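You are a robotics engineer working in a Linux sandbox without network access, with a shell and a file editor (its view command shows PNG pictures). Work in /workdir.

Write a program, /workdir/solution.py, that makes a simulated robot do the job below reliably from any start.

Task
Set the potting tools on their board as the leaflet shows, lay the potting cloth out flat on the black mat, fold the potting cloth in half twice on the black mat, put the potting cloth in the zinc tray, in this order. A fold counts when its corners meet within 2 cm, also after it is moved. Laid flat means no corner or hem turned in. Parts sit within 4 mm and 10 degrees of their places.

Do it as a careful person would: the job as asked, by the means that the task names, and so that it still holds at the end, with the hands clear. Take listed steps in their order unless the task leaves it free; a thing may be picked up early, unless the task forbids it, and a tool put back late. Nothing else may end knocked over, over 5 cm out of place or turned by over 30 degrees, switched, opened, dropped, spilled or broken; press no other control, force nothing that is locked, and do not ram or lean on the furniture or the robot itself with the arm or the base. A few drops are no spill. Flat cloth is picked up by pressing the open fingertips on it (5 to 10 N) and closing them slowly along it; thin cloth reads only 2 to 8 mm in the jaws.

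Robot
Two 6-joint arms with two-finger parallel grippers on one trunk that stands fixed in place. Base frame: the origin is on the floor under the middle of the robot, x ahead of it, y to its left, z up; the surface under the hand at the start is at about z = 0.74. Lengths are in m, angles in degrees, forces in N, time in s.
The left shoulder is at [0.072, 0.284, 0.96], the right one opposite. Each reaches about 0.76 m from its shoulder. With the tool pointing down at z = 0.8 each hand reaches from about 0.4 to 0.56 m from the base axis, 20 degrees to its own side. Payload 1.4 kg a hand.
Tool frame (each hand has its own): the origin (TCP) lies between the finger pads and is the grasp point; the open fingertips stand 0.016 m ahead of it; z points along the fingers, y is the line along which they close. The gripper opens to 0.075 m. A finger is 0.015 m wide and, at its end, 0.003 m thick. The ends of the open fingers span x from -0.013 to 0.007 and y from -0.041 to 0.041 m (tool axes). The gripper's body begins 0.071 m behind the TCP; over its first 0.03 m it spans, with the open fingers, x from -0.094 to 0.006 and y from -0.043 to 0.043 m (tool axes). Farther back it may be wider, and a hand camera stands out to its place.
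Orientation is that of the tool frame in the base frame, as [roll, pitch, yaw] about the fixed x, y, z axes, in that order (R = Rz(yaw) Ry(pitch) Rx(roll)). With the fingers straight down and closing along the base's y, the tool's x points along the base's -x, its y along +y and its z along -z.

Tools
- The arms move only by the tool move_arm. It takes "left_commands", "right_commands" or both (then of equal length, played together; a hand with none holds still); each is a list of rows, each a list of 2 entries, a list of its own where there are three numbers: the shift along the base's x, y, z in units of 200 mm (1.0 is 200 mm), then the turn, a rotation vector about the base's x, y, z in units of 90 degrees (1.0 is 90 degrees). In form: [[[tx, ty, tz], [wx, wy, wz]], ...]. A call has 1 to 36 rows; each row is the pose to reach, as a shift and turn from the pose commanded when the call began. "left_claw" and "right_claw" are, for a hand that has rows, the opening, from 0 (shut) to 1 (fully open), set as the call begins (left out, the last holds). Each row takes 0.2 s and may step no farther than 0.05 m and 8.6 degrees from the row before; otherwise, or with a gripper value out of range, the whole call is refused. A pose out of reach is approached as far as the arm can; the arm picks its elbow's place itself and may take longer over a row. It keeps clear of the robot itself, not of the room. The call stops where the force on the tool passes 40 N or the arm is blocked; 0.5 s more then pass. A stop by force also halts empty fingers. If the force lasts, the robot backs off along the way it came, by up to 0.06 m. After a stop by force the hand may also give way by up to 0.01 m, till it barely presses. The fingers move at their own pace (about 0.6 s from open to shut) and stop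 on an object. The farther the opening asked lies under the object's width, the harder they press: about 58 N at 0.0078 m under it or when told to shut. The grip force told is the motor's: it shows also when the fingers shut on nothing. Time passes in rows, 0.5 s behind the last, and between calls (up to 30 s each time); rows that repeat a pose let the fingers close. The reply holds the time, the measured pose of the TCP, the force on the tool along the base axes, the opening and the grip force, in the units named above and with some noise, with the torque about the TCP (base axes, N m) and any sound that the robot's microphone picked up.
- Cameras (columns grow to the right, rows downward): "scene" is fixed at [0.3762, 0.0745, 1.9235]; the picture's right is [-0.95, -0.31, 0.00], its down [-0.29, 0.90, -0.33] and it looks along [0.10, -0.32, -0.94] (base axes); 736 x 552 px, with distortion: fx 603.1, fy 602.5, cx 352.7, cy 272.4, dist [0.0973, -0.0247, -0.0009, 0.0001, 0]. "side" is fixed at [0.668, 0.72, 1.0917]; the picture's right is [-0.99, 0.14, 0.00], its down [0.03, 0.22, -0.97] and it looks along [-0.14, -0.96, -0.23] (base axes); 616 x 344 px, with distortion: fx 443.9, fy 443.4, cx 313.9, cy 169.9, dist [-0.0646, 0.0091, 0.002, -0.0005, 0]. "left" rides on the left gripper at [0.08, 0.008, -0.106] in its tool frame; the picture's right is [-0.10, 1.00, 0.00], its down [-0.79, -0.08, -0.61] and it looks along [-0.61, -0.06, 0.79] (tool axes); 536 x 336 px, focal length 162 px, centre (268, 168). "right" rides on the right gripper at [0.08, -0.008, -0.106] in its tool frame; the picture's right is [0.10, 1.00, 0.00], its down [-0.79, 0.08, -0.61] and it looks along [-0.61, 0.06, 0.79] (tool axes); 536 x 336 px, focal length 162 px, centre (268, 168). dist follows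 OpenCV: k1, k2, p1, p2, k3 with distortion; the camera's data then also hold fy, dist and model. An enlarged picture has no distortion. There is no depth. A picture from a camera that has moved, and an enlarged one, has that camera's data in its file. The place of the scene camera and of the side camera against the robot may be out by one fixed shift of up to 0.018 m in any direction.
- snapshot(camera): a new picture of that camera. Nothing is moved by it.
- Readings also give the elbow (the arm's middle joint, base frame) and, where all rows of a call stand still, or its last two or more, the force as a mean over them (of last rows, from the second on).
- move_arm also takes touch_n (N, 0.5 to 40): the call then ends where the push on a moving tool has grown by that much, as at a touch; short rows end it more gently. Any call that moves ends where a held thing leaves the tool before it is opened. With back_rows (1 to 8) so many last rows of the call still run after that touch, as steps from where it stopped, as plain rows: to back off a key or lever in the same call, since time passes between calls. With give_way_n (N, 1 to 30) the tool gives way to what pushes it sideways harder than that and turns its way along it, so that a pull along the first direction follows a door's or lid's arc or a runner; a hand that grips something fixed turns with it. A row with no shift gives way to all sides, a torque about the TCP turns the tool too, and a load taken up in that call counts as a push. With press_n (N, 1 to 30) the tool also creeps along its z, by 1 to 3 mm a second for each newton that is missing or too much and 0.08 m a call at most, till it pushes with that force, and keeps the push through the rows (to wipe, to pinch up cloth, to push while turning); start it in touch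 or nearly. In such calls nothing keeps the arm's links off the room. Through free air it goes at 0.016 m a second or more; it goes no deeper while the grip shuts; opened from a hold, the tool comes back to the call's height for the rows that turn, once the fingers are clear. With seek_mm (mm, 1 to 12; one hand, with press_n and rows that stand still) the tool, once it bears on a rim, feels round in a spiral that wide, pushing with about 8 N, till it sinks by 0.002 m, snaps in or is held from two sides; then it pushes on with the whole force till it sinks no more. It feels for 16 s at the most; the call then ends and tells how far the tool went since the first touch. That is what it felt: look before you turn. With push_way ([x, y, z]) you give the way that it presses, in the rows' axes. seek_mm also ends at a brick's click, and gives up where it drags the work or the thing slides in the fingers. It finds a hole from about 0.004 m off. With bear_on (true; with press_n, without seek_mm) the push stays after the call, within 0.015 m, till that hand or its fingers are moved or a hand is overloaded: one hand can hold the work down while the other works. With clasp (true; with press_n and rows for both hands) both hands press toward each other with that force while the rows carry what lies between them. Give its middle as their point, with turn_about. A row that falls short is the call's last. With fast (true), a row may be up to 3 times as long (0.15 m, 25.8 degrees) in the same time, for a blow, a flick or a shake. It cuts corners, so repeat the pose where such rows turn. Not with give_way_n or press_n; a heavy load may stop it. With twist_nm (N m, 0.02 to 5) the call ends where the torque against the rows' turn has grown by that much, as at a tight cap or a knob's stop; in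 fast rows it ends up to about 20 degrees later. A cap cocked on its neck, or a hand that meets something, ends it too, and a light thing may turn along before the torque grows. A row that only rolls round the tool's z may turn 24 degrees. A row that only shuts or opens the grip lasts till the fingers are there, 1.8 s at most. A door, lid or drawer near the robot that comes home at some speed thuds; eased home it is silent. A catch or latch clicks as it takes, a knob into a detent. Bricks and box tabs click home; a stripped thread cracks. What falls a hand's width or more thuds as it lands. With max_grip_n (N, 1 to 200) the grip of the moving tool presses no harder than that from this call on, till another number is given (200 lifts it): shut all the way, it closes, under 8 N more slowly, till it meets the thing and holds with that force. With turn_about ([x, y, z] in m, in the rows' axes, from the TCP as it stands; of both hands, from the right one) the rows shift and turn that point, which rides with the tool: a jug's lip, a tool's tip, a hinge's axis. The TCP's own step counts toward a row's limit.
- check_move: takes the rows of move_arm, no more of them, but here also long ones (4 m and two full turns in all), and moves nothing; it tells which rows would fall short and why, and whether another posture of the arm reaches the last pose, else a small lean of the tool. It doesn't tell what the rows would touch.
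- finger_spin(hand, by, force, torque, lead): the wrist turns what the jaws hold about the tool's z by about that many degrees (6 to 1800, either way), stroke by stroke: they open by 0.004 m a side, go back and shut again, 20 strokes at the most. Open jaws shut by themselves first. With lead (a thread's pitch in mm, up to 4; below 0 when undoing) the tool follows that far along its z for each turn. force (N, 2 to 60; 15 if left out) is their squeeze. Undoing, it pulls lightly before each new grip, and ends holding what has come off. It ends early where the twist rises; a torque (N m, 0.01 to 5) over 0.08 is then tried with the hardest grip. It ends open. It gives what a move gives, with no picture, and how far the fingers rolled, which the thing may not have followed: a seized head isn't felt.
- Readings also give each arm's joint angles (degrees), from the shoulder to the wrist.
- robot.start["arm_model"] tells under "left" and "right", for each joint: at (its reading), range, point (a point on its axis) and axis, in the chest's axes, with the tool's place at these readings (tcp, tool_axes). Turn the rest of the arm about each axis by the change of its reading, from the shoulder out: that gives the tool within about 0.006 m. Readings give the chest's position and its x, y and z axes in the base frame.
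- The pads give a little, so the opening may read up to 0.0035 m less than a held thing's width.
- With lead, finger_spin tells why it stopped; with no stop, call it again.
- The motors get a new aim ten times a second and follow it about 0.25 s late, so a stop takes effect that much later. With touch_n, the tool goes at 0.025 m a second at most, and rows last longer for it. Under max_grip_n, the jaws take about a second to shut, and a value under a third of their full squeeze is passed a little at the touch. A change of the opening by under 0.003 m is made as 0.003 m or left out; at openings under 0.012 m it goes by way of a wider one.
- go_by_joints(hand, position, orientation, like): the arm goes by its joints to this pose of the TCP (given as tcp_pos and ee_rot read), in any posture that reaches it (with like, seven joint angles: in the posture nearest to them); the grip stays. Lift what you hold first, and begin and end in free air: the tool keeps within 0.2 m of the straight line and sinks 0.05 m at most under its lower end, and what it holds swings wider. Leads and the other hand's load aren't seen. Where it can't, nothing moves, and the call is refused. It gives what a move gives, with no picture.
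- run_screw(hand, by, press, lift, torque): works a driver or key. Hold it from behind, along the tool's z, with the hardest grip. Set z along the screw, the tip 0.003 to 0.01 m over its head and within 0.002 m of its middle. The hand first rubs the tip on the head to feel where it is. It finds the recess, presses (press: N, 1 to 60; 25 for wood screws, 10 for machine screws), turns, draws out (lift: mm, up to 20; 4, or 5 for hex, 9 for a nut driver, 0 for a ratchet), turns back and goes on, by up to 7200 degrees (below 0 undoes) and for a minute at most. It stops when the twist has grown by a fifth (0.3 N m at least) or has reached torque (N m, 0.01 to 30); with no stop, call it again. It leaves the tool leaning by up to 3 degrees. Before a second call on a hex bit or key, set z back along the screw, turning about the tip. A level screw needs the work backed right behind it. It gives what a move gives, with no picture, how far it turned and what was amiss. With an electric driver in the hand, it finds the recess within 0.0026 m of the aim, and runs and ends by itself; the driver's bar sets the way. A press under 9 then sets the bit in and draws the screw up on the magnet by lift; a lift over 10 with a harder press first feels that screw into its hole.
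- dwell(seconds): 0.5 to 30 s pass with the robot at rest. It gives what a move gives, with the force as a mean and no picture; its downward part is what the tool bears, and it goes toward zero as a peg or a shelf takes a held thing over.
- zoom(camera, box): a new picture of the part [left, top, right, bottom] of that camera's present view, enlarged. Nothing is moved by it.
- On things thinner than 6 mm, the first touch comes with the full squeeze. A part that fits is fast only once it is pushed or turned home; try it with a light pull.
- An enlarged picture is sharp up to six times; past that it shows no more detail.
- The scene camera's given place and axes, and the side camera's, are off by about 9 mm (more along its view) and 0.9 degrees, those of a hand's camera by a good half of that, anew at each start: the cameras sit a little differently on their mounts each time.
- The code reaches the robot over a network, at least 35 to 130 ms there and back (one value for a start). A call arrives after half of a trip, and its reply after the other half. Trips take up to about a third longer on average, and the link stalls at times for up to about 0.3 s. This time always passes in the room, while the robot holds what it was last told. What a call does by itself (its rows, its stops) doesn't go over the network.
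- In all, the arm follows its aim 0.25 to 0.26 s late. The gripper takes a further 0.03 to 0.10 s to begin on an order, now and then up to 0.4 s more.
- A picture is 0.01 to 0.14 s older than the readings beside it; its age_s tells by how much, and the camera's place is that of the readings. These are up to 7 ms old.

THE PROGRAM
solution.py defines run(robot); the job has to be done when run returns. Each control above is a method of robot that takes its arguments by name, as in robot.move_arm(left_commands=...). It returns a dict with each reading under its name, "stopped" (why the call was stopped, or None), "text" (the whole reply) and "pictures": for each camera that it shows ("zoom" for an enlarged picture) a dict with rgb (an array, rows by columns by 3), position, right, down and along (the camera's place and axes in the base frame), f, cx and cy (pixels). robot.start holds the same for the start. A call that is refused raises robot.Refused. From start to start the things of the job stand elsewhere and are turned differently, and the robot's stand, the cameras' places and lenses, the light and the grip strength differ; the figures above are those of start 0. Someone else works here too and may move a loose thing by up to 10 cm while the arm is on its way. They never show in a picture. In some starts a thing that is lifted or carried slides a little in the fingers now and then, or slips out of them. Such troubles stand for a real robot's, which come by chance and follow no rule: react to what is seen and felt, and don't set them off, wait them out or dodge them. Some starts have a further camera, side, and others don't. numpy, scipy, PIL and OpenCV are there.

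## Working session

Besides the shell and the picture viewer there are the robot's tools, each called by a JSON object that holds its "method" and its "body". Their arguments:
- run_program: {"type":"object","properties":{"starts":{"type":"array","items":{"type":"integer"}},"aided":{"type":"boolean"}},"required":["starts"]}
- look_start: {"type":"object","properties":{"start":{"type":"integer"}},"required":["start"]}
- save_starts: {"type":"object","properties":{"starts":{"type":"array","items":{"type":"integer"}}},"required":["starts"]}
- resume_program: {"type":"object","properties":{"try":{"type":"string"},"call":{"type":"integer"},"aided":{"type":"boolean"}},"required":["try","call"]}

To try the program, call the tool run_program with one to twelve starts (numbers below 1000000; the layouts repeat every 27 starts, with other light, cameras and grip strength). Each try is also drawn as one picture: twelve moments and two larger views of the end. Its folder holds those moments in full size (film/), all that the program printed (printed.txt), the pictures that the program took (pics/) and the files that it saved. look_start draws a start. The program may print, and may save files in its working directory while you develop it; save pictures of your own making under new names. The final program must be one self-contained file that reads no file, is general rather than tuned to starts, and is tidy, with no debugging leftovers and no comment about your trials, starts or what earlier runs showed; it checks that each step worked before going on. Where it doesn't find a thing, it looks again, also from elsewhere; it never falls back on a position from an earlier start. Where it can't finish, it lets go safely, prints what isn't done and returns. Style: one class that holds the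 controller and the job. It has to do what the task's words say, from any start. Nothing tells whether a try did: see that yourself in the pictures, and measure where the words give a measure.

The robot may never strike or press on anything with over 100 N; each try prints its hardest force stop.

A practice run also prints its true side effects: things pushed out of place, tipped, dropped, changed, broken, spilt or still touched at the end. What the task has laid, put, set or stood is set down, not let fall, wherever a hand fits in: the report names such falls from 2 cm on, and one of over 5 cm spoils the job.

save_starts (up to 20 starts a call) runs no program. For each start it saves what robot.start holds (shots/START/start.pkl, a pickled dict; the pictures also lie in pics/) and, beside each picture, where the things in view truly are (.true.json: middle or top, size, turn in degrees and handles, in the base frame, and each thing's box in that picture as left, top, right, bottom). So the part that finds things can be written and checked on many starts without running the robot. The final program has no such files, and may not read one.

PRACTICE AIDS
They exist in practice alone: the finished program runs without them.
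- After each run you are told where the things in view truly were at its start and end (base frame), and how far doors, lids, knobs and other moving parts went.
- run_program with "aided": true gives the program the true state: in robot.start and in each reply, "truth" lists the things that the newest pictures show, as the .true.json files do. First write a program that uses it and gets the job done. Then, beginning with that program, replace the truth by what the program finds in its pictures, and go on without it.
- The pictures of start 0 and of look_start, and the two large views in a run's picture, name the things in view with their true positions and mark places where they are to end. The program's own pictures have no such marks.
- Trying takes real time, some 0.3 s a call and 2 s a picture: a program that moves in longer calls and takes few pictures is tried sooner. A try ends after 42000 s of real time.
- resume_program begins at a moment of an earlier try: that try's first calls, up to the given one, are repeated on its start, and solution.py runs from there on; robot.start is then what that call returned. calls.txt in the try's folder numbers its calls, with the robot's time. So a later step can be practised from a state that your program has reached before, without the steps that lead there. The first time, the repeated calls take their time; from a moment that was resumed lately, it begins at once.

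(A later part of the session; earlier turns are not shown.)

```bash
cd /workdir && grep -c "the force on the tool passed" runs/0[3-7]*/dev.txt | grep -v ":0"; sed -n '880,912p' runs/078_start54/calls.txt | awk '{printf "%s %s %s | ", $1,$2,substr($4,1,5)}'; echo; grep -n "ROUND 003" -B2 runs/078_start54/dev.txt | cut -c1-150; grep "^MOVE\|seated\|SEAT\|\[stop\] 132" runs/078_start54/dev.txt | cut -c1-110; sed -n '/^MOVE squeeze/,/^MOVE [^s]/p' runs/078_start54/dev.txt | cut -c1-150 | head -40; python t85.py 4 330 runs/078_start54/v_00[1-4]*
```

```text
runs/034_start12/dev.txt:1
runs/034_start9/dev.txt:1
runs/045_start31/dev.txt:2
runs/050_start24/dev.txt:2
runs/078_start54/dev.txt:1
880 1258.6 move_ | 881 1259.6 move_ | 882 1260.9 move_ | 883 1261.9 move_ | 884 1262.8 move_ | 885 1266.2 move_ | 886 1267.1 move_ | 887 1267.9 go_by | 888 1269.1 move_ | 889 1270.2 move_ | 890 1270.2 zoom | 891 1276.7 move_ | 892 1279.2 move_ | 893 1280.0 move_ | 894 1281.4 move_ | 895 1282.2 go_by | 896 1283.3 move_ | 897 1284.3 move_ | 898 1285.2 move_ | 899 1288.6 move_ | 900 1289.8 move_ | 901 1290.7 go_by | 902 1291.4 move_ | 903 1292.8 go_by | 904 1297.3 move_ | 905 1298.2 move_ | 906 1299.4 move_ | 907 1300.7 move_ | 908 1302.0 move_ | 909 1303.2 move_ | 910 1303.8 check | 911 1311.1 move_ | 912 1312.3 move_ | 
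331-   tray moved [0. 0.]
332-   pair score 3.11 worth 1.5 1.5 hold 0.7 len 0.295 dir 153 cost 0.9 fetch [0, 0]
333:ROUND 003_round share 0.52 {'left': '0.8', 'right': '1.0'} open 0.52 tshort [107, 131, 112, 157] z [9, 2, 18, 2] t 1251 n 880
MOVE air blower right relay cost 5.3 lean 24 h 0.825 to [ 0.41 -0.13] t 125
MOVE squeeze bottle right relay cost 3.7 lean 12 h 0.840 to [ 0.41 -0.01] t 158
MOVE squeeze bottle left seat cost 0.8 lean 24 h 0.840 to [0.61 0.21] t 187
   [stop] 132 stopped in row 4 (left hand): the held thing left the tool; the comman
MOVE air blower left seat cost 1.9 lean 42 h 0.851 to [0.69 0.18] t 218
MOVE squeeze bottle right relay cost 3.9 lean -56 h 0.841 to [ 0.41 -0.13] t 261
MOVE squeeze bottle left seat cost 1.1 lean 24 h 0.867 to [0.61 0.21] t 296
MOVE twine spool right relay cost 5.4 lean 12 h 0.842 to [ 0.38 -0.1 ] t 343
MOVE twine spool left seat cost 3.0 lean 42 h 0.814 to [0.66 0.12] t 375
MOVE powder tub right relay cost 3.3 lean -0 h 0.816 to [ 0.38 -0.07] t 416
MOVE powder tub left seat cost 0.8 lean -14 h 0.817 to [0.58 0.15] t 448
MOVE white fork right relay cost 6.4 lean 8 h 0.802 to [ 0.38 -0.1 ] t 494
MOVE purple dibber right relay cost 3.7 lean -0 h 0.801 to [ 0.41 -0.1 ] t 516
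MOVE white fork right relay cost 6.8 lean 8 h 0.802 to [ 0.38 -0.1 ] t 537
MOVE white fork left seat cost 3.8 lean 16 h 0.829 to [0.56 0.1 ] t 584
MOVE purple dibber right relay cost 4.7 lean -0 h 0.801 to [ 0.41 -0.1 ] t 633
MOVE purple dibber left seat cost 2.3 lean 16 h 0.802 to [0.55 0.06] t 674
MOVE blue brush right relay cost 6.5 lean -16 h 0.802 to [ 0.38 -0.1 ] t 723
MOVE blue brush left seat cost 2.3 lean 24 h 0.802 to [0.53 0.02] t 766
MOVE yellow rake right relay cost 4.2 lean -0 h 0.801 to [ 0.5  -0.22] t 810
MOVE yellow rake right seat cost 2.0 lean 16 h 0.802 to [ 0.52 -0.01] t 850
MOVE red spade right relay cost 4.1 lean 16 h 0.802 to [ 0.41 -0.13] t 902
MOVE red spade right seat cost 1.3 lean 8 h 0.802 to [ 0.5  -0.05] t 944
MOVE squeeze bottle right relay cost 3.7 lean 12 h 0.840 to [ 0.41 -0.01] t 158
   look right 0.70 0.57 [-0.4  0.4  3.9] err [ 1 -3  4] 2 tilt 0
   grip right 0.0407 [[-0.6, -0.7, -0.8], [-0.1, -0.2, 0.2]]
   in hand 0.80 0.79 [[-1.1, 0.3, 3.2], [-0.5, -0.8, -0.0]] err [ 3 -1  5] 3 tilt 1
   down [[1.0, -0.0, 2.8], [-0.1, -0.2, -0.3]] [1.5, 1.8, 8.0]
MOVE squeeze bottle left seat cost 0.8 lean 24 h 0.840 to [0.61 0.21] t 187
   look left 0.68 0.42 [6.  5.7 1.1] err [ 4 -1  2] 3 tilt 4
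   grip left 0.0414 [[-1.2, 1.3, -2.4], [0.1, -0.1, 0.1]]
   [stop] 132 stopped in row 4 (left hand): the held thing left the tool; the comman
   LOST 0.0278
===== squeeze bottle False TRUE [-121.8 -334.2  -48.8] 58 tilt 90
   board share 0.99 [ 0. -0.]
   tray moved [0. 0.]
   stay squeeze bottle 0.19 [-11.  -9.  -0.] 0 err [35 30 41] -36 tilt 90
   seek squeeze bottle 0.78 False err [ 2 -1  1] -118 tilt 90
   seek air blower 0.98 True err [ 3 -2 -1] 1 tilt 0
MOVE air blower left seat cost 1.9 lean 42 h 0.851 to [0.69 0.18] t 218
MOVE squeeze bottle right relay cost 3.9 lean -56 h 0.841 to [ 0.41 -0.13] t 261
   look right 0.68 0.68 [-2.  -0.7  4. ] err [ 0 -1  5] 88 tilt 89
   grip right 0.0414 [[4.3, 5.8, 0.4], [-0.5, -0.2, 1.2]]
   in hand 0.43 0.35 [[-0.4, 0.1, -2.6], [-0.0, 1.8, -0.0]] err [ 2 -2  4] -169 tilt 13
   down [[2.8, -0.1, 2.8], [0.5, -1.6, 0.8]] [-0.5, -0.9, 3.0]
MOVE squeeze bottle left seat cost 1.1 lean 24 h 0.867 to [0.61 0.21] t 296
   look left 0.32 0.30 [ 6.6  3.4 -0.4] err [ 16 -19   3] -171 tilt 0
   look left 0.76 0.82 [-6.5 21.7  0.4] err [ 3 -1  3] -171 tilt 0
   look left 0.72 0.75 [ 0.3 -0.3 -0.1] err [ 3 -1  3] -171 tilt 0
   grip left 0.0411 [[0.1, -0.2, -0.3], [-0.0, -0.1, 0.1]]
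   in hand 0.88 0.84 [[-2.8, 0.0, -2.2], [0.0, 0.8, -0.0]] err [ 0  0 -2] -171 tilt 1
   seat 0.92 311 [ 0.6  0.2 -0.2 -2.9  2.1 -3.9] sd [2.  0.8 1. ]
   down [[0.5, -1.7, 0.3], [-0.0, -0.4, -0.0]] [1.0, 0.5, 6.8]
   seat 0.92 339 [ 0.7 -0.  -0.4 -1.8  1.5 -3.3] sd [2.1 0.8 1.2]
   sits 0.76 0.68 [[1.3, 0.3, 1.3], [0.3, -1.3, 0.0]] TRUE [ 0.  -0.2 -0.8] 171 tilt 0
===== squeeze bottle True TRUE [ 0.  -0.2 -0.8] 171 tilt 0
   board share 0.99 [-0. -0.]
   tray moved [-2.5  2.5]
MOVE twine spool right relay cost 5.4 lean 12 h 0.842 to [ 0.38 -0.1 ] t 343
```

View /workdir/tmp/m.png

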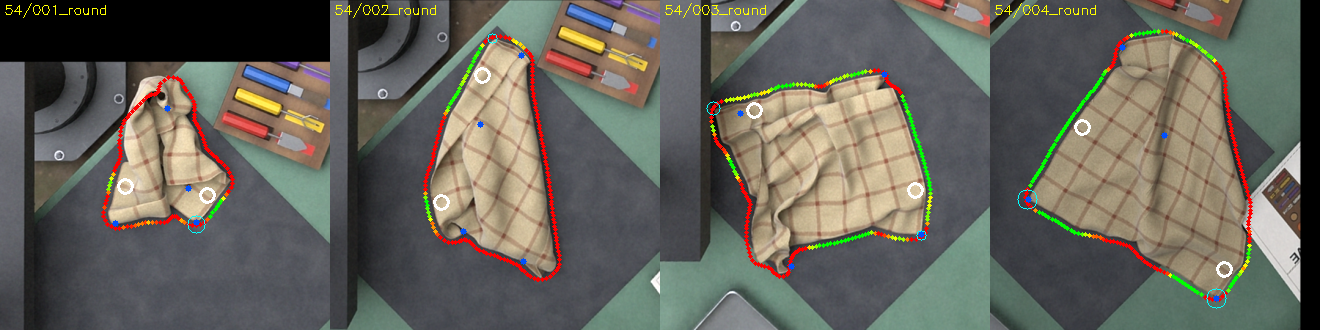

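```bash
cd /workdir && wc -l src/*.py && cat src/p_cloth.py
```

```text
   211 src/a_geom.py
   256 src/b_vision.py
   107 src/c_body.py
    92 src/d_space.py
   218 src/e_cloth_vision.py
   320 src/f_items.py
   290 src/g_arms.py
   179 src/h_plan.py
   455 src/k_items.py
   194 src/m_room.py
   466 src/p_cloth.py
   297 src/q_fold.py
    36 src/r_job.py
  3121 total

    # ------------------------------------------------------------ handling the cloth

    def look_at_cloth(self, name="scene", near=None, half=0.36):
        """The cloth as a camera shows it round the mat or round a place, or None."""
        grid = lift_to(plan_points(self.mat[:2, 3] if near is None else near, half), MAT_Z + 0.002)
        cam = self.zoom_on(name, grid[::len(grid) - 1, ::len(grid) - 1].reshape(-1, 3))
        hidden = cam.covered.astype(np.uint8)
        paint_hull(hidden, cam, apply(self.board, box_corners([0, 0, -0.01], [*BOARD_HALF + 0.003, 0.011])))
        for part in [s for parts in self.item_solids().values() for s in parts]:
            paint_hull(hidden, cam, apply(part.T, box_corners([0, 0, 0], part.half + part.radius * np.array([1, 1, 0]))))
        pixels = project(cam, grid)
        tones, unknown = sample(cam.tones, pixels), (sample(hidden, pixels) > 0) | ~in_view(cam, pixels)
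        unknown[[0, -1]] = unknown[:, [0, -1]] = True
        unknown |= apply(inverse(self.table_frame()), grid)[..., 0] < -MAT_HALF[0] - 0.012
        on_mat = (np.abs(apply(inverse(self.mat), grid)[..., :2]) < MAT_HALF).all(2)
        bare = on_mat & ~unknown & (tones[..., 0] - tones[..., 1] < 0.13)
        if bare.sum() > 2000:
            tones[..., :2] -= np.median(tones[bare], 0)[:2] - 0.02
        view = cloth_view(grid[0, 0, :2], tones, unknown, near)
        if view: view.rgb = sample(cam.rgb, pixels); view.tones = tones; view.unk = unknown  # DEV
        return view

    def pinch_options(self, hand, point, along, gap, play=0.2, moves=(), height=MAT_Z):
        """Tool poses that set both fingertips on the mat, closing about along a heading, and can go on by these moves; and their costs."""
        options = [(off, hand_axes(along + off + side, lean)) for off in np.unique([-play, 0, play])
                   for side in (-math.pi / 2, math.pi / 2) for lean in np.radians(np.arange(-28, 41, 4))]
        T = tip_poses(np.array([R for _, R in options]), lift_to(point, height))
        slack, room = self.pose_quality(hand, T, gap, skip=("table", OTHER[hand]))
        for move in [pose(p=0.05 * UP), *moves]:
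            slack = np.minimum(slack, self.angles_for(hand, move @ T)[1])
        return T, (3 * np.abs([off for off, _ in options]) + 4 * (1 + T[:, 2, 2]) + 4 * np.maximum(0.25 - slack, 0)
                   + 60 * np.maximum(0.025 - room, 0) + 50 * ((slack < 0.03) | (room < 0.006)))

    def pinch_pair(self, points, along, gap, play=0.0):
        """Poses for both hands to pinch at their points side by side, and their cost."""
        (A, a), (B, b) = (self.pinch_options(h, points[h], along[h], gap, play) for h in HANDS)
        i, k = np.unravel_index(np.argsort(a[:, None] + b, axis=None)[:1300], (len(a), len(b)))
        cost = a[i] + b[k]
        if cost[0] < 50:
            cost += 2 * crowding(self.arms_apart({"left": A[i], "right": B[k]}, gap))
        return {"left": A[i[cost.argmin()]], "right": B[k[cost.argmin()]]}, float(cost.min())

    def work_jaws(self, hands, gap, rows=1, **options):
        """Sets the opening while the arms keep their aim."""
        call = {}
        for h in hands:
            call[h + "_commands"], call[h + "_claw"] = [[[0, 0, 0], [0, 0, 0]]] * rows, min(1.0, gap / FULL_GAP)
        self.reading = self.robot.move_arm(**call, **options)
        for h in hands:
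            self.aim_lost[h] = bool(self.aim_lost[h] or self.reading["stopped"] or "press_n" in options)

    def push(self, hands, force):
        """Options of a move that keep the fingertips pressed straight down."""
        return {"press_n": force, "push_way": unit(sum(unit(give(h, self.motor_angles(h))[1]) for h in hands)).tolist()}

    def touch_down(self, poses, gap, force, within=0.01):
        """Sets the open fingertips of one or both hands on the cloth, this near their places along the closing line, and presses."""
        aims = dict(poses)
        for _ in range(3):
            self.follow({h: [shifted(T, z * UP) for z in (0.027, 0.02, 0.014)] for h, T in aims.items()}, 0.025)
            for h, T in aims.items():
                self.settle(h, shifted(T, 0.014 * UP), 0.0015, 2)
            self.follow({h: [shifted(T, 0.001 * UP)] for h, T in aims.items()}, 0.006, free=False, still=1)
            misses = {h: (self.tip(h) - apply(poses[h], FINGERTIP)) * [1, 1, 0] for h in aims}
            aims = {h: shifted(T, -0.7 * misses[h]) for h, T in aims.items() if abs(misses[h] @ T[:3, 1]) > within}
            if not aims:
                break
            log('   again', {h: np.round(misses[h] * 1e3, 1) for h in aims})  # DEV
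        self.press(poses, gap, force)

    def press(self, poses, gap, force):
        """Presses down the fingertips that stand at these poses."""
        self.trail = [{h: self.tip(h) for h in poses}]  # DEV
        angles = {h: self.angles_for(h, shifted(self.where(h), np.clip(T[2, 3] - 0.001 - self.where(h)[2, 3], -0.004, 0) * UP))[0] for h, T in poses.items()}
        self.play({h: [q + force * give(h, q)[0]] for h, q in angles.items()})
        self.work_jaws(poses, gap, 2, **self.push(poses, force))
        self.trail.append({h: self.tip(h) for h in poses})  # DEV

    def gather(self, hands):
        """Shuts the pressing fingers slowly along the cloth."""
        for grip in (6, 25):
            self.work_jaws(hands, 0, max_grip_n=grip, **self.push(hands, PINCH_FORCE))

    def pinch(self, poses, gap, lift=0.025, within=0.01):
        """Pinches the cloth up with one or both hands; tells whether they hold it."""
        self.touch_down(poses, gap, PINCH_FORCE, within)
        self.gather(poses)
        self.trail.append({h: self.tip(h) for h in poses})  # DEV
        if lift:
            self.follow({h: [shifted(self.where(h), lift * UP)] for h in poses}, 0.015)
        for h, T in poses.items(): log('   pinch', h, 'lean', round(np.degrees(np.arccos(-T[2, 2]))), self.gap(h), np.round((np.array([t[h] for t in self.trail]) - apply(T, FINGERTIP)) * 1e3).astype(int).tolist())  # DEV
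        return all(map(self.holds_cloth, poses))

    def stroke(self, hand, T, by, gap, swing=0.0):
        """Presses the fingertips on the cloth and draws it along the mat, turning it as well."""
        self.travel(hand, shifted(T, 0.05 * UP), gap, still=0)
        self.touch_down({hand: T}, gap, 3)
        start, by, count = self.where(hand), lift_to(by, 0.0), math.ceil(max(norm(by) / 0.01 + 0.4, abs(swing) / 0.07))
        parts = np.arange(1, count + 1) / count
        path = tip_poses(np.array([turn(s * swing * UP) @ start[:3, :3] for s in parts]), self.tip(hand) + np.outer(parts, by + STROKE_LAG * unit(by)))
        self.aim[hand] = self.motor_angles(hand)
        self.play({hand: list(self.angles_for(hand, path)[0])}, **self.push([hand], 3))
        self.trail.append({hand: self.tip(hand)})  # DEV
        self.follow({hand: [shifted(self.where(hand), 0.05 * UP)]}, 0.02, still=0)
        log('   stroke', hand, np.round(by * 1e3), round(np.degrees(swing)), np.round((np.array([t[hand] for t in self.trail]) - apply(T, FINGERTIP)) * 1e3).astype(int).tolist())  # DEV

    def holds_cloth(self, hand):
        return 0.001 < self.gap(hand) < 0.03

    def cloth_shift(self, hand, view, point):
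        """How far the cloth round a point lies from where a view showed it, as a hand's camera sees it; None if it is not that cloth."""
        near = self.look_at_cloth(hand, point, 0.06)
        if near is None:
            return None
        known = (near.unknown == 0).astype(np.float32)
        wider = plan_sample(view, view.red, plan_points(point, 0.082))
        scores = np.nan_to_num(cv2.matchTemplate(wider, near.red, cv2.TM_CCOEFF_NORMED, mask=known), posinf=0, neginf=0)
        scores = cv2.resize(scores, None, fx=4, fy=4, interpolation=cv2.INTER_CUBIC)
        shift = 0.022 - ((np.array(cv2.minMaxLoc(scores)[3]) + 0.5) / 4 - 0.5) * PLAN_STEP
        log('   shift', hand, np.round(shift * 1e3, 1), '%.2f' % scores.max(), 'known %.2f' % known.mean()); dev_near(self, near, view, point)  # DEV
        return shift if scores.max() > 0.6 and np.abs(shift).max() < 0.021 else None

    def let_go(self, hands, gap=0.04):
        self.work_jaws(hands, gap)
        self.follow({h: [shifted(self.where(h), 0.07 * UP)] for h in hands}, 0.025, still=0)

    def stretch(self, longest):
        """Draws the hands apart until the cloth between them is taut; gives the length that it has between them."""
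        poses = {h: self.where(h) for h in HANDS}
        span = self.tip("left") - self.tip("right")
        wanted = reached = norm(span)
        while wanted < longest and wanted - reached < 0.02 and all(map(self.holds_cloth, HANDS)):
            wanted += 0.03
            self.follow({h: [shifted(poses[h], SIDE[h] * unit(span) * (wanted - norm(span)) / 2)] for h in HANDS}, 0.02, free=False)
            reached = norm(self.tip("left") - self.tip("right"))
        log('   stretch %.3f -> %.3f %.3f' % (norm(span), wanted, reached), self.gap('left'), self.gap('right'))  # DEV
        return reached - 0.6 * (wanted - reached)

    # ------------------------------------------------------------ laying the cloth down

    def ground_costs(self):
        """Maps of the places round the mat: how unfit each is for the cloth, and the room that a hand and a hem have there."""
        grid = box_grid(self.mat[:2, 3], (0.6, 0.6), 0.01, MAT_Z + 0.008)
        parts = self.furniture()
        tall = [s for group in self.item_solids().values() for s in group if s.half[2] > 0.015]

        def away(solids, z=0.0):
            return np.min([distance_to(s, grid + z * UP) for s in solids] + [np.ones(len(grid))], 0)

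        def within(distance, margin):
            return np.clip(1 - distance / margin, 0, 1)

        off_mat, tray = distance_to(solid(self.mat, (*MAT_HALF, 0.1)), grid), [solid(self.tray, (*TRAY_HALF, TRAY_RIM))]
        platform = away([solid(pose(p=PLATFORM[0]), PLATFORM[1] + [0, 0, 0.1])])
        front = apply(inverse(self.table_frame()), grid)[:, 0] + MAT_HALF[0] + 0.012
        cost = (np.clip(off_mat / 0.015 + 0.5, 0, 1) + 8 * np.maximum(off_mat, 0) + 6 * within(away(tray), 0.015)
                + 15 * within(away(parts["board"]), 0.02) + 15 * within(away(tall), 0.06) + 6 * within(platform, 0.02)
                + 6 * within(away(parts["leaflet"], 0.03), 0.02) + 4 * within(front, 0.01))
        room = np.min([away(tray + parts["board"]), away(tall) - 0.03, platform - 0.02, front + 0.01], 0)
        free = np.min([away(tray + parts["board"]), away(tall) - 0.03, away(parts["leaflet"], 0.03), front + 0.045], 0)
        return NS(origin=grid[0, :2], cost=cost.reshape(121, 121), room=room.reshape(121, 121), free=free.reshape(121, 121))

    def lay_options(self, hands, span, outline, drag, central=False):
        """Places to lay the cloth, best first. The hands end a span apart; outline(s) is the cloth's half width s behind them."""
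        ground, (behind, widths) = self.ground_costs(), np.array(outline).T
        s = np.linspace(behind[0], behind[-1], 13)
        shape = np.array([(-b, w * k) for b, w in zip(s, np.interp(s, behind, widths)) for k in np.linspace(-1, 1, 13)])
        trail = shape[-13:] - [drag, 0]
        middles = box_grid(self.mat[:2, 3], (0.15, 0.15), 0.01)[:, :2]
        options = []
        for way in heading(self.mat[:, 0]) + np.radians(np.arange(0, 360, 10)):
            m = direction(way)
            axes, fronts = np.array([m, across(m)]), middles + m * behind[-1] / 2
            aim = self.mat[:2, 3] + 0.015 * m if central else [self.mat[0, 3] - 0.02, 0.0]
            common = (map_value(ground, ground.cost, fronts[:, None] + shape @ axes).mean(1)
                      + 0.04 * map_value(ground, ground.cost, fronts[:, None] + trail @ axes).mean(1)
                      + 0.3 * np.abs(middles - aim).sum(1))
            for side in (1, -1) if len(hands) == 2 else (0,):
                if side * m[0] < -0.2:
                    continue
                cost, ends = common + 0.1 * (1 - side * m[0]) * abs(side), {}
                for h in hands:
                    ends[h] = fronts + side * SIDE[h] * across(m) * span / 2
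                    last, first = (np.linalg.norm(p - SHOULDER[h][:2], axis=1) for p in (ends[h], ends[h] - m * behind[-1]))
                    cost = cost + (4 * np.maximum(last - 0.63, 0) + 20 * np.maximum(last - 0.68, 0) + 6 * np.maximum(0.2 - last, 0)
                                   + 3 * np.maximum(first - 0.63, 0) + 20 * np.maximum(first - 0.72, 0) + 6 * np.maximum(0.19 - first, 0)
                                   + 12 * np.maximum(0.03 - map_value(ground, ground.room, ends[h]), 0))
                k = cost.argmin()
                options.append(NS(cost=float(cost[k]), way=m, side=side, ends={h: ends[h][k] for h in hands}))
        return sorted(options, key=lambda o: o.cost)

    def lay_down(self, options, length, grips):
        """Trails the hanging cloth of this length onto the mat at the first place that the arms can serve; gives that place."""
        starts, platform = {h: self.where(h) for h in grips}, solid(pose(p=PLATFORM[0]), PLATFORM[1] + [0, 0, 1])
        for option, drag in [(o, d) for o in options[:4] for d in (0.07, 0.035, 0.0)] + [(o, 0.0) for o in options[4:12]]:
            steps = [(-length - drag - 0.015, length + 0.035, 0, 0), (-length - drag + 0.125, length - 0.04, 0, 0), *LANDING]
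            routes, axes, aside = {}, {}, across(option.way)
            for h, grip in grips.items():
                upright = turn(UP * (heading(-option.way) - grip.inward)) @ grip.pose[:3, :3]
                routes[h] = [lift_to(option.ends[h] + s * option.way + pull * option.side * SIDE[h] * aside, MAT_Z + z) for s, z, pull, _ in steps]
                axes[h] = [turn(-tilt * lift_to(aside, 0.0)) @ upright for *_, tilt in steps]
            if any(distance_to(platform, route[0]) < 0.025 for route in routes.values()):
                continue
            plans, cost = self.plan_routes(starts, routes, axes)
            if cost < 50 and self.passable(plans):
                log('   lay', 'way %.0f' % np.degrees(heading(option.way)), 'cost %.2f %.1f' % (option.cost, cost), 'drag', drag, 'len %.2f' % length, list(option.ends.values()))  # DEV
                self.follow(plans, 0.03, free=False)
                return option
            if cost < 50: log('   impassable')  # DEV
        return None

    # ------------------------------------------------------------ spreading the cloth

    def reach_for(self, hand, spots):
        """How hard it is for a hand to pinch each spot, and where: one that is too far off has to be stroked nearer first."""
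< truncated lines 232-254 >
...g.norm(span, axis=2) + 1e-9), [-0.5, -0.3, 1.0], [-50, -0.6, 0]))
        best, near = NS(score=-1.5, grips=None), np.linalg.norm(spots.points[:, None] - spots.points, axis=2) < 0.025
        for _ in range(25 * both):
            i, k = np.unravel_index(score.argmax(), score.shape)
            if score[i, k] < best.score:
                break
            pair = {"left": i, "right": k}
            poses, cost = self.pinch_pair({h: places[h][pair[h]] for h in HANDS}, {h: heading(spots.along[pair[h]]) for h in HANDS}, PINCH_GAP, 0.2)
            rating = score[i, k] - 0.3 * crowding(self.arms_apart({h: poses[h][None] for h in HANDS}, PINCH_GAP))[0]
            if cost < 50 and rating > best.score:
                best = NS(score=rating, grips={h: grip(h, pair[h], poses[h]) for h in HANDS})
                best.text = 'score %.2f worth %.1f %.1f hold %.1f len %.3f dir %d cost %.1f fetch %s' % (score[i, k], spots.worth[i], spots.worth[k], hold_worth(spots)[i, k], norm(spots.points[i] - spots.points[k]), np.degrees(heading(span[i, k])), cost, [int(1e3 * norm(g.point - g.spot)) for g in best.grips.values()])  # DEV
            score[np.ix_(near[i], near[k])] = -math.inf
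        if best.grips:
            log('   pair', best.text)  # DEV
            return best.grips
        hand = max(HANDS, key=lambda h: worth[h].max())
        k = worth[hand].argmax()
        poses, costs = self.pinch_options(hand, places[hand][k], heading(spots.along[k]), PINCH_GAP)
        return {hand: grip(hand, k, poses[costs.argmin()])} if costs.min() < 50 else None

    def grip_anew(self, hand, grip, camera):
        """The grip at about the same place as a camera shows the cloth now, or None."""
        view = self.look_at_cloth(camera, grip.point, 0.13)
        if view is None:
            return None
        spots = edge_spots(view)
        off = np.linalg.norm(spots.points - grip.point, axis=1)
        k = np.argmax(spots.worth - (off / 0.03) ** 2 + spots.along @ grip.along)
        T, cost = self.pinch_options(hand, spots.points[k], heading(spots.along[k]), PINCH_GAP)
        cost += (3 * (3 - (T[:, :3, :3] * grip.pose[:3, :3]).sum((1, 2)))
                 + 2 * crowding(self.arms_apart({hand: T, OTHER[hand]: self.where(OTHER[hand])[None]}, PINCH_GAP)))
        log('   moved', hand, camera, np.round((spots.points[k] - grip.point) * 1e3), 'hem %.1f worth %.1f cost %.1f' % (spots.hem[k], spots.worth[k], cost.min()))  # DEV
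        if off[k] > 0.045 or spots.worth[k] < -1.5 or cost.min() >= 50:
            return None
        return NS(spot=grip.spot, point=spots.points[k], along=spots.along[k], hem=spots.hem[k], pose=T[cost.argmin()])

    def take_edge(self, hand, grip):
        """Looks at a spot of the edge once more and pinches it; gives the grip that holds, or None."""
        for attempt in range(3):
            seen = self.grip_anew(hand, grip, "scene")
            if seen is None:
                self.travel(hand, shifted(grip.pose, 0.1 * UP), PINCH_GAP)
                seen = self.grip_anew(hand, grip, hand)
            if seen is None:
                break
            grip, gap = seen, PINCH_GAP + 0.005 * attempt
            T = shifted(grip.pose, lift_to(0.006 * attempt * across(grip.along), 0.0))
            self.travel(hand, shifted(T, 0.07 * UP), gap, still=0)
            dev_pinch(self, hand, T)  # DEV
            if self.pinch({hand: T}, gap) and (self.gap(hand) < 0.009 or attempt == 2):
                return grip
            self.let_go([hand], PINCH_GAP)
        return None

    def lay_from_one_hand(self, hand, grip):
        """Draws the cloth over the mat with the one hand that holds it."""
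        grip.inward = heading(self.mat[:2, 3] - self.tip(hand)[:2])
        self.carry({hand: [np.r_[(self.tip(hand)[:2] + self.mat[:2, 3]) / 2, max(self.tip(hand)[2], MAT_Z + 0.25)]]})
        return self.lay_down(self.lay_options([hand], 0.0, [(0.0, 0.03), (0.34, 0.14)], 0.07), 0.36, {hand: grip})

    def lay_from_both_hands(self, view, held):
        """Lifts the cloth, draws it taut and lays it down, if it can with the side that lay up still up."""
        span, middle = held["left"].spot - held["right"].spot, (held["left"].spot + held["right"].spot) / 2
        body = (view.middle - middle) @ across(unit(span))
        width = norm(self.tip("left") - self.tip("right"))
        first = self.lay_options(HANDS, 0.3, [(-0.045, 0.17), (0.33, HALF_SIDE)], 0.07)[0]
        line = first.ends["left"] - first.ends["right"]
        over = (first.ends["left"] + first.ends["right"]) / 2 - 0.18 * first.way
        up = {h: np.r_[self.tip(h)[:2] + 0.3 * (view.middle - middle), MAT_Z + 0.16] for h in HANDS}
        high = {h: np.r_[over + SIDE[h] * unit(line) * max(width, min(width + 0.04, 0.2)) / 2, MAT_Z + 0.41] for h in HANDS}
        swing = turn([0, 0, wrap(heading(line) - heading(span))])
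        if not self.carry({h: [up[h], high[h]] for h in HANDS}, {h: [held[h].pose[:3, :3], swing @ held[h].pose[:3, :3]] for h in HANDS}):
            log('   NO LIFT')  # DEV
            return None
        width = self.stretch(0.47)
        if not all(map(self.holds_cloth, HANDS)):
            return None
        dev_hang(self)  # DEV
        length = float(np.interp(width, [0.2, 0.3, 0.37, 0.43], [0.39, 0.33, 0.315, 0.29]))
        outline = [(-0.02, width / 2 + 0.02), (length, min(width / 2 + 0.05, HALF_SIDE))]
        options = sorted(self.lay_options(HANDS, width, outline, 0.07, 0.32 < width < 0.38), key=lambda o: o.cost + 1.0 * (o.side * body < -0.04))
        log('   flip', round(body, 3), options[0].side)  # DEV
        for side in (options[0].side, -options[0].side):
            for h in HANDS:
                held[h].inward = heading(span) + side * math.pi / 2
            laid = self.lay_down([o for o in options if o.side == side], length, held)
            if laid:
                return laid
        return None

    def put_down(self, gap=0.04):
        """Brings whatever cloth the hands still hold down to the mat, and lets go."""
        hands = [h for h in HANDS if self.gap(h) < 0.03 and not self.parked(h)]
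        for _ in range(3):
            high = [h for h in hands if self.holds_cloth(h) and self.tip(h)[2] > MAT_Z + 0.03]
            if high:
                inward = self.mat[:2, 3] - np.mean([self.tip(h)[:2] for h in high], 0)
                log('   put down', high)  # DEV
                any(self.carry({h: [np.r_[self.tip(h)[:2] + s * inward, MAT_Z + 0.015]] for h in high}, free=False) for s in (0.7, 1.0, 0.3, 0.0))
        if hands:
            self.let_go(hands, gap)

    def spread_once(self, view, grips):
        """Takes the cloth by its edge, with both hands or one, and lays it down anew; gives the way that its free side trails."""
        held = {}
        for grip in grips.values():
            if norm(grip.point - grip.spot) > 0 and self.draw_cloth(grip.spot + 0.008 * across(grip.along), grip.point - grip.spot, gap=0.035):
                self.park()
                dev_fetched(self, grips)  # DEV
        for hand in sorted(grips, key=lambda h: -grips[h].hem):
            grip = self.take_edge(hand, grips[hand])
            if grip is not None:
                held[hand] = grip
                if len(held) < len(grips):
                    self.carry({hand: [self.tip(hand) + lift_to(0.015 * unit(grips[OTHER[hand]].point - grip.point), 0.0)]}, still=0)
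        laid = self.lay_from_both_hands(view, held) if len(held) == 2 else None
        holding = [h for h in held if self.holds_cloth(h)]
        if len(holding) == 1 and (self.tip(holding[0])[2] > MAT_Z + 0.08 or view.share < 0.5 or len(grips) == 1):
            self.work_jaws([OTHER[holding[0]]], PINCH_GAP)
            self.park([OTHER[holding[0]]])
            laid = self.lay_from_one_hand(holding[0], held[holding[0]])
        self.put_down()
        return -laid.way if laid else np.zeros(2)

    # ------------------------------------------------------------ smoothing the cloth

    def cloth_in_sight(self):
        """The cloth, wherever it lies on the table, as the scene camera shows it or else a hand's; or None."""
        self.park()
        self.track_furniture(self.picture("scene"))
        looks = [("scene", middle) for middle in (None, *apply(self.table_frame(), [[0, 0.4, 0], [0, -0.4, 0]])[:, :2])]
        for camera, middle in itertools.chain(looks, ((hand, None) for hand in self.lookouts())):
            view = self.look_at_cloth(camera, middle)
            if view is not None and view.share > 0.08:
                return view
        return None

    def best_square(self, corners):
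        """The corners of the nearest good place on the mat for the outspread cloth."""
        ground, middle = self.ground_costs(), corners.mean(0)
        yaw = heading(sum(direction(heading(c - middle) - k * math.pi / 2) for k, c in enumerate(corners)))
        middles, options = box_grid(self.mat[:2, 3], (0.08, 0.08), 0.008)[:, :2], []
        for swing in np.radians(np.arange(-44, 45, 4)):
            cost = (8 * self.footprint_costs(ground, middles, direction(yaw + swing + math.pi / 4), (CLOTH_SIDE / 2 + 0.01,) * 2)
                    + np.linalg.norm(middles - middle, axis=1) + 0.2 * abs(swing) + 4 * np.maximum(middles[:, 0] - 0.5, 0))
            options.append((cost.min(), middles[cost.argmin()], yaw + swing))
        _, middle, yaw = min(options, key=lambda o: o[0])
        return np.array([middle + CLOTH_SIDE / math.sqrt(2) * direction(yaw + k * math.pi / 2) for k in range(4)])

    def draw_cloth(self, point, by, swing=0.0, gap=STROKE_GAP, height=MAT_Z):
        """Strokes the cloth from a point by a shift and a turn, with the hand that is best for it; tells whether one could."""
        options, moves = [], [flat_pose(*point + s * by, 0.0, s * swing) @ pose(p=-lift_to(point, 0.0)) for s in (0.5, 1.0)]
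        for hand, off in itertools.product(HANDS, (0.0, 0.4, -0.4, 0.8, -0.8, 1.2, -1.2)):
            T, cost = self.pinch_options(hand, point, heading(point - SHOULDER[hand][:2]) + math.pi / 2 + off, gap, 0.0, moves, height)
            _, room = self.pose_quality(hand, np.array(moves) @ T[cost.argmin()], gap, ("table", OTHER[hand]))
            options.append((cost.min() + 0.1 * abs(off) + norm(point - SHOULDER[hand][:2]) + 50 * (room.min() < 0.006), hand, T[cost.argmin()]))
        cost, hand, T = min(options, key=lambda o: o[0])
        if cost < 50:
            self.stroke(hand, T, by, gap, swing)
        return cost < 50

    def unroll(self, state, side, hemmed):
        """Draws the cloth away from a side that is pleated, or rolled under if its hem does not show; tells whether a hand could."""
        a, b, shorts = state.corners[side - 2], state.corners[side - 1], np.maximum(state.short[[side - 3, side - 1]], 0.006)
        ground, out, run = self.ground_costs(), across(unit(a - b)), min((0.015 if hemmed else 0.045) + 1.1 * shorts.max(), 0.135)
        edge, hem = a + (b - a) * (0.2 + 0.6 * shorts[1] / shorts.sum()), np.linspace(a, b, 20)
        ways = sorted((direction(heading(out) + off) for off in (0.0, 0.25, -0.25)),
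                      key=lambda way: self.footprint_costs(ground, (a + b) / 2 - HALF_SIDE * out + run * way, out, (HALF_SIDE,) * 2) - 3 * way @ out)
        strokes = [(edge - inset * out, part * run * way) for part in (1.0, 0.75) for inset in (0.035, 0.06, 0.09, 0.12) for way in ways
                   if map_value(ground, ground.free, hem + (part * run - 0.01) * way).min() > 0]
        return any(map_value(ground, ground.room, point + by) > 0.035 and self.draw_cloth(point, by, gap=0.06) for point, by in strokes)

    def draw_corner(self, state, goal, worn):
        """Strokes the corner outward that most needs it, and has been least worn by strokes; gives the wear after that."""
        order = np.argsort([heading(turn(-heading(self.mat[:, 0]) * UP)[:2, :2] @ (c - state.middle)) for c in state.corners])
        out = np.array([unit(c - goal.mean(0)) for c in goal])
        hidden = np.maximum(state.missing, np.maximum(state.notches, np.roll(state.notches, 1)))
        short = np.maximum(state.short, 0)
        need = (np.roll(hidden, 2) + 0.5 * hidden + 0.4 * np.maximum(state.slack, 0) + 0.3 * (short + np.roll(short, 1))
                + 0.5 * ((goal - state.corners) * out).sum(1))
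        for k in np.argsort(-(need + 0.01) * 0.45 ** worn[np.argsort(order)]):
            by = goal[k] - state.corners[k] + out[k] * min(0.008 + 1.5 * hidden[k - 2], 0.05)
            outward = float(np.clip(by @ out[k], 0.016, 0.08))
            by = outward * out[k] + np.clip(by @ across(out[k]), -outward, outward) * across(out[k])
            point = state.corners[k] - out[k] * (0.036 + state.missing[k])
            if (state.missing[k] < 0.008 or k == state.missing.argmin()) and self.draw_cloth(point, by):
                return 0.7 * worn + (order == k)
        return worn

    def smooth(self, view, trailing):
        """Strokes the cloth outward until it lies square on the mat; gives the last view and whether it does."""
        worn, least, pulls = np.zeros(4), [], 0
        for _ in range(14):
            state = squareness(view)
            goal, rolled = self.best_square(state.corners), rolled_side(view, state, trailing)
            astray = np.linalg.norm(goal - state.corners, axis=1).max()
            dev_smooth(self, view, state, astray)  # DEV
            least.append(min(least[-1:] + [max(state.flaw, 0.4 * astray)]))
            if least[-1] < FLAT_FLAW and max(state.flaw, 0.4 * astray) < FLAT_FLAW:
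                return view, True
            if view.share < 0.78 or (len(least) > 5 and least[-1] > least[-6] - 0.002):
                break
            if rolled and pulls < 2 and self.unroll(state, *rolled):
                pulls += 1
            else:
                worn = self.draw_corner(state, goal, worn)
            view = self.cloth_in_sight()
            if view is None:
                break
        return view, view is not None and squareness(view).flaw < 1.4 * FLAT_FLAW

    def lay_flat(self):
        """Lays the cloth out until it lies flat on the mat; gives the view of it, or None."""
        rng, trailing, stalled, widest, self.heap = np.random.default_rng(int(self.reading["clock"])), np.zeros(2), 0, 0.0, []
        for _ in self.spreads:
            view = self.cloth_in_sight()
            if view is not None and view.share > 0.8 and squareness(view).flaw < 0.09:
                view, flat = self.smooth(view, trailing)
                if flat:
                    return view
            if view is None:
                continue
            stalled, widest = (0, view.share) if view.share > widest + 0.04 or stalled == 5 else (stalled + 1, widest)
            grips = self.choose_grips(view, trailing, rng, 0.03 + 0.07 * stalled, stalled < 5 or view.share > 0.68)
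            dev_round(self, view, grips)  # DEV
            trailing = self.spread_once(view, grips) if grips else trailing
        return None
```

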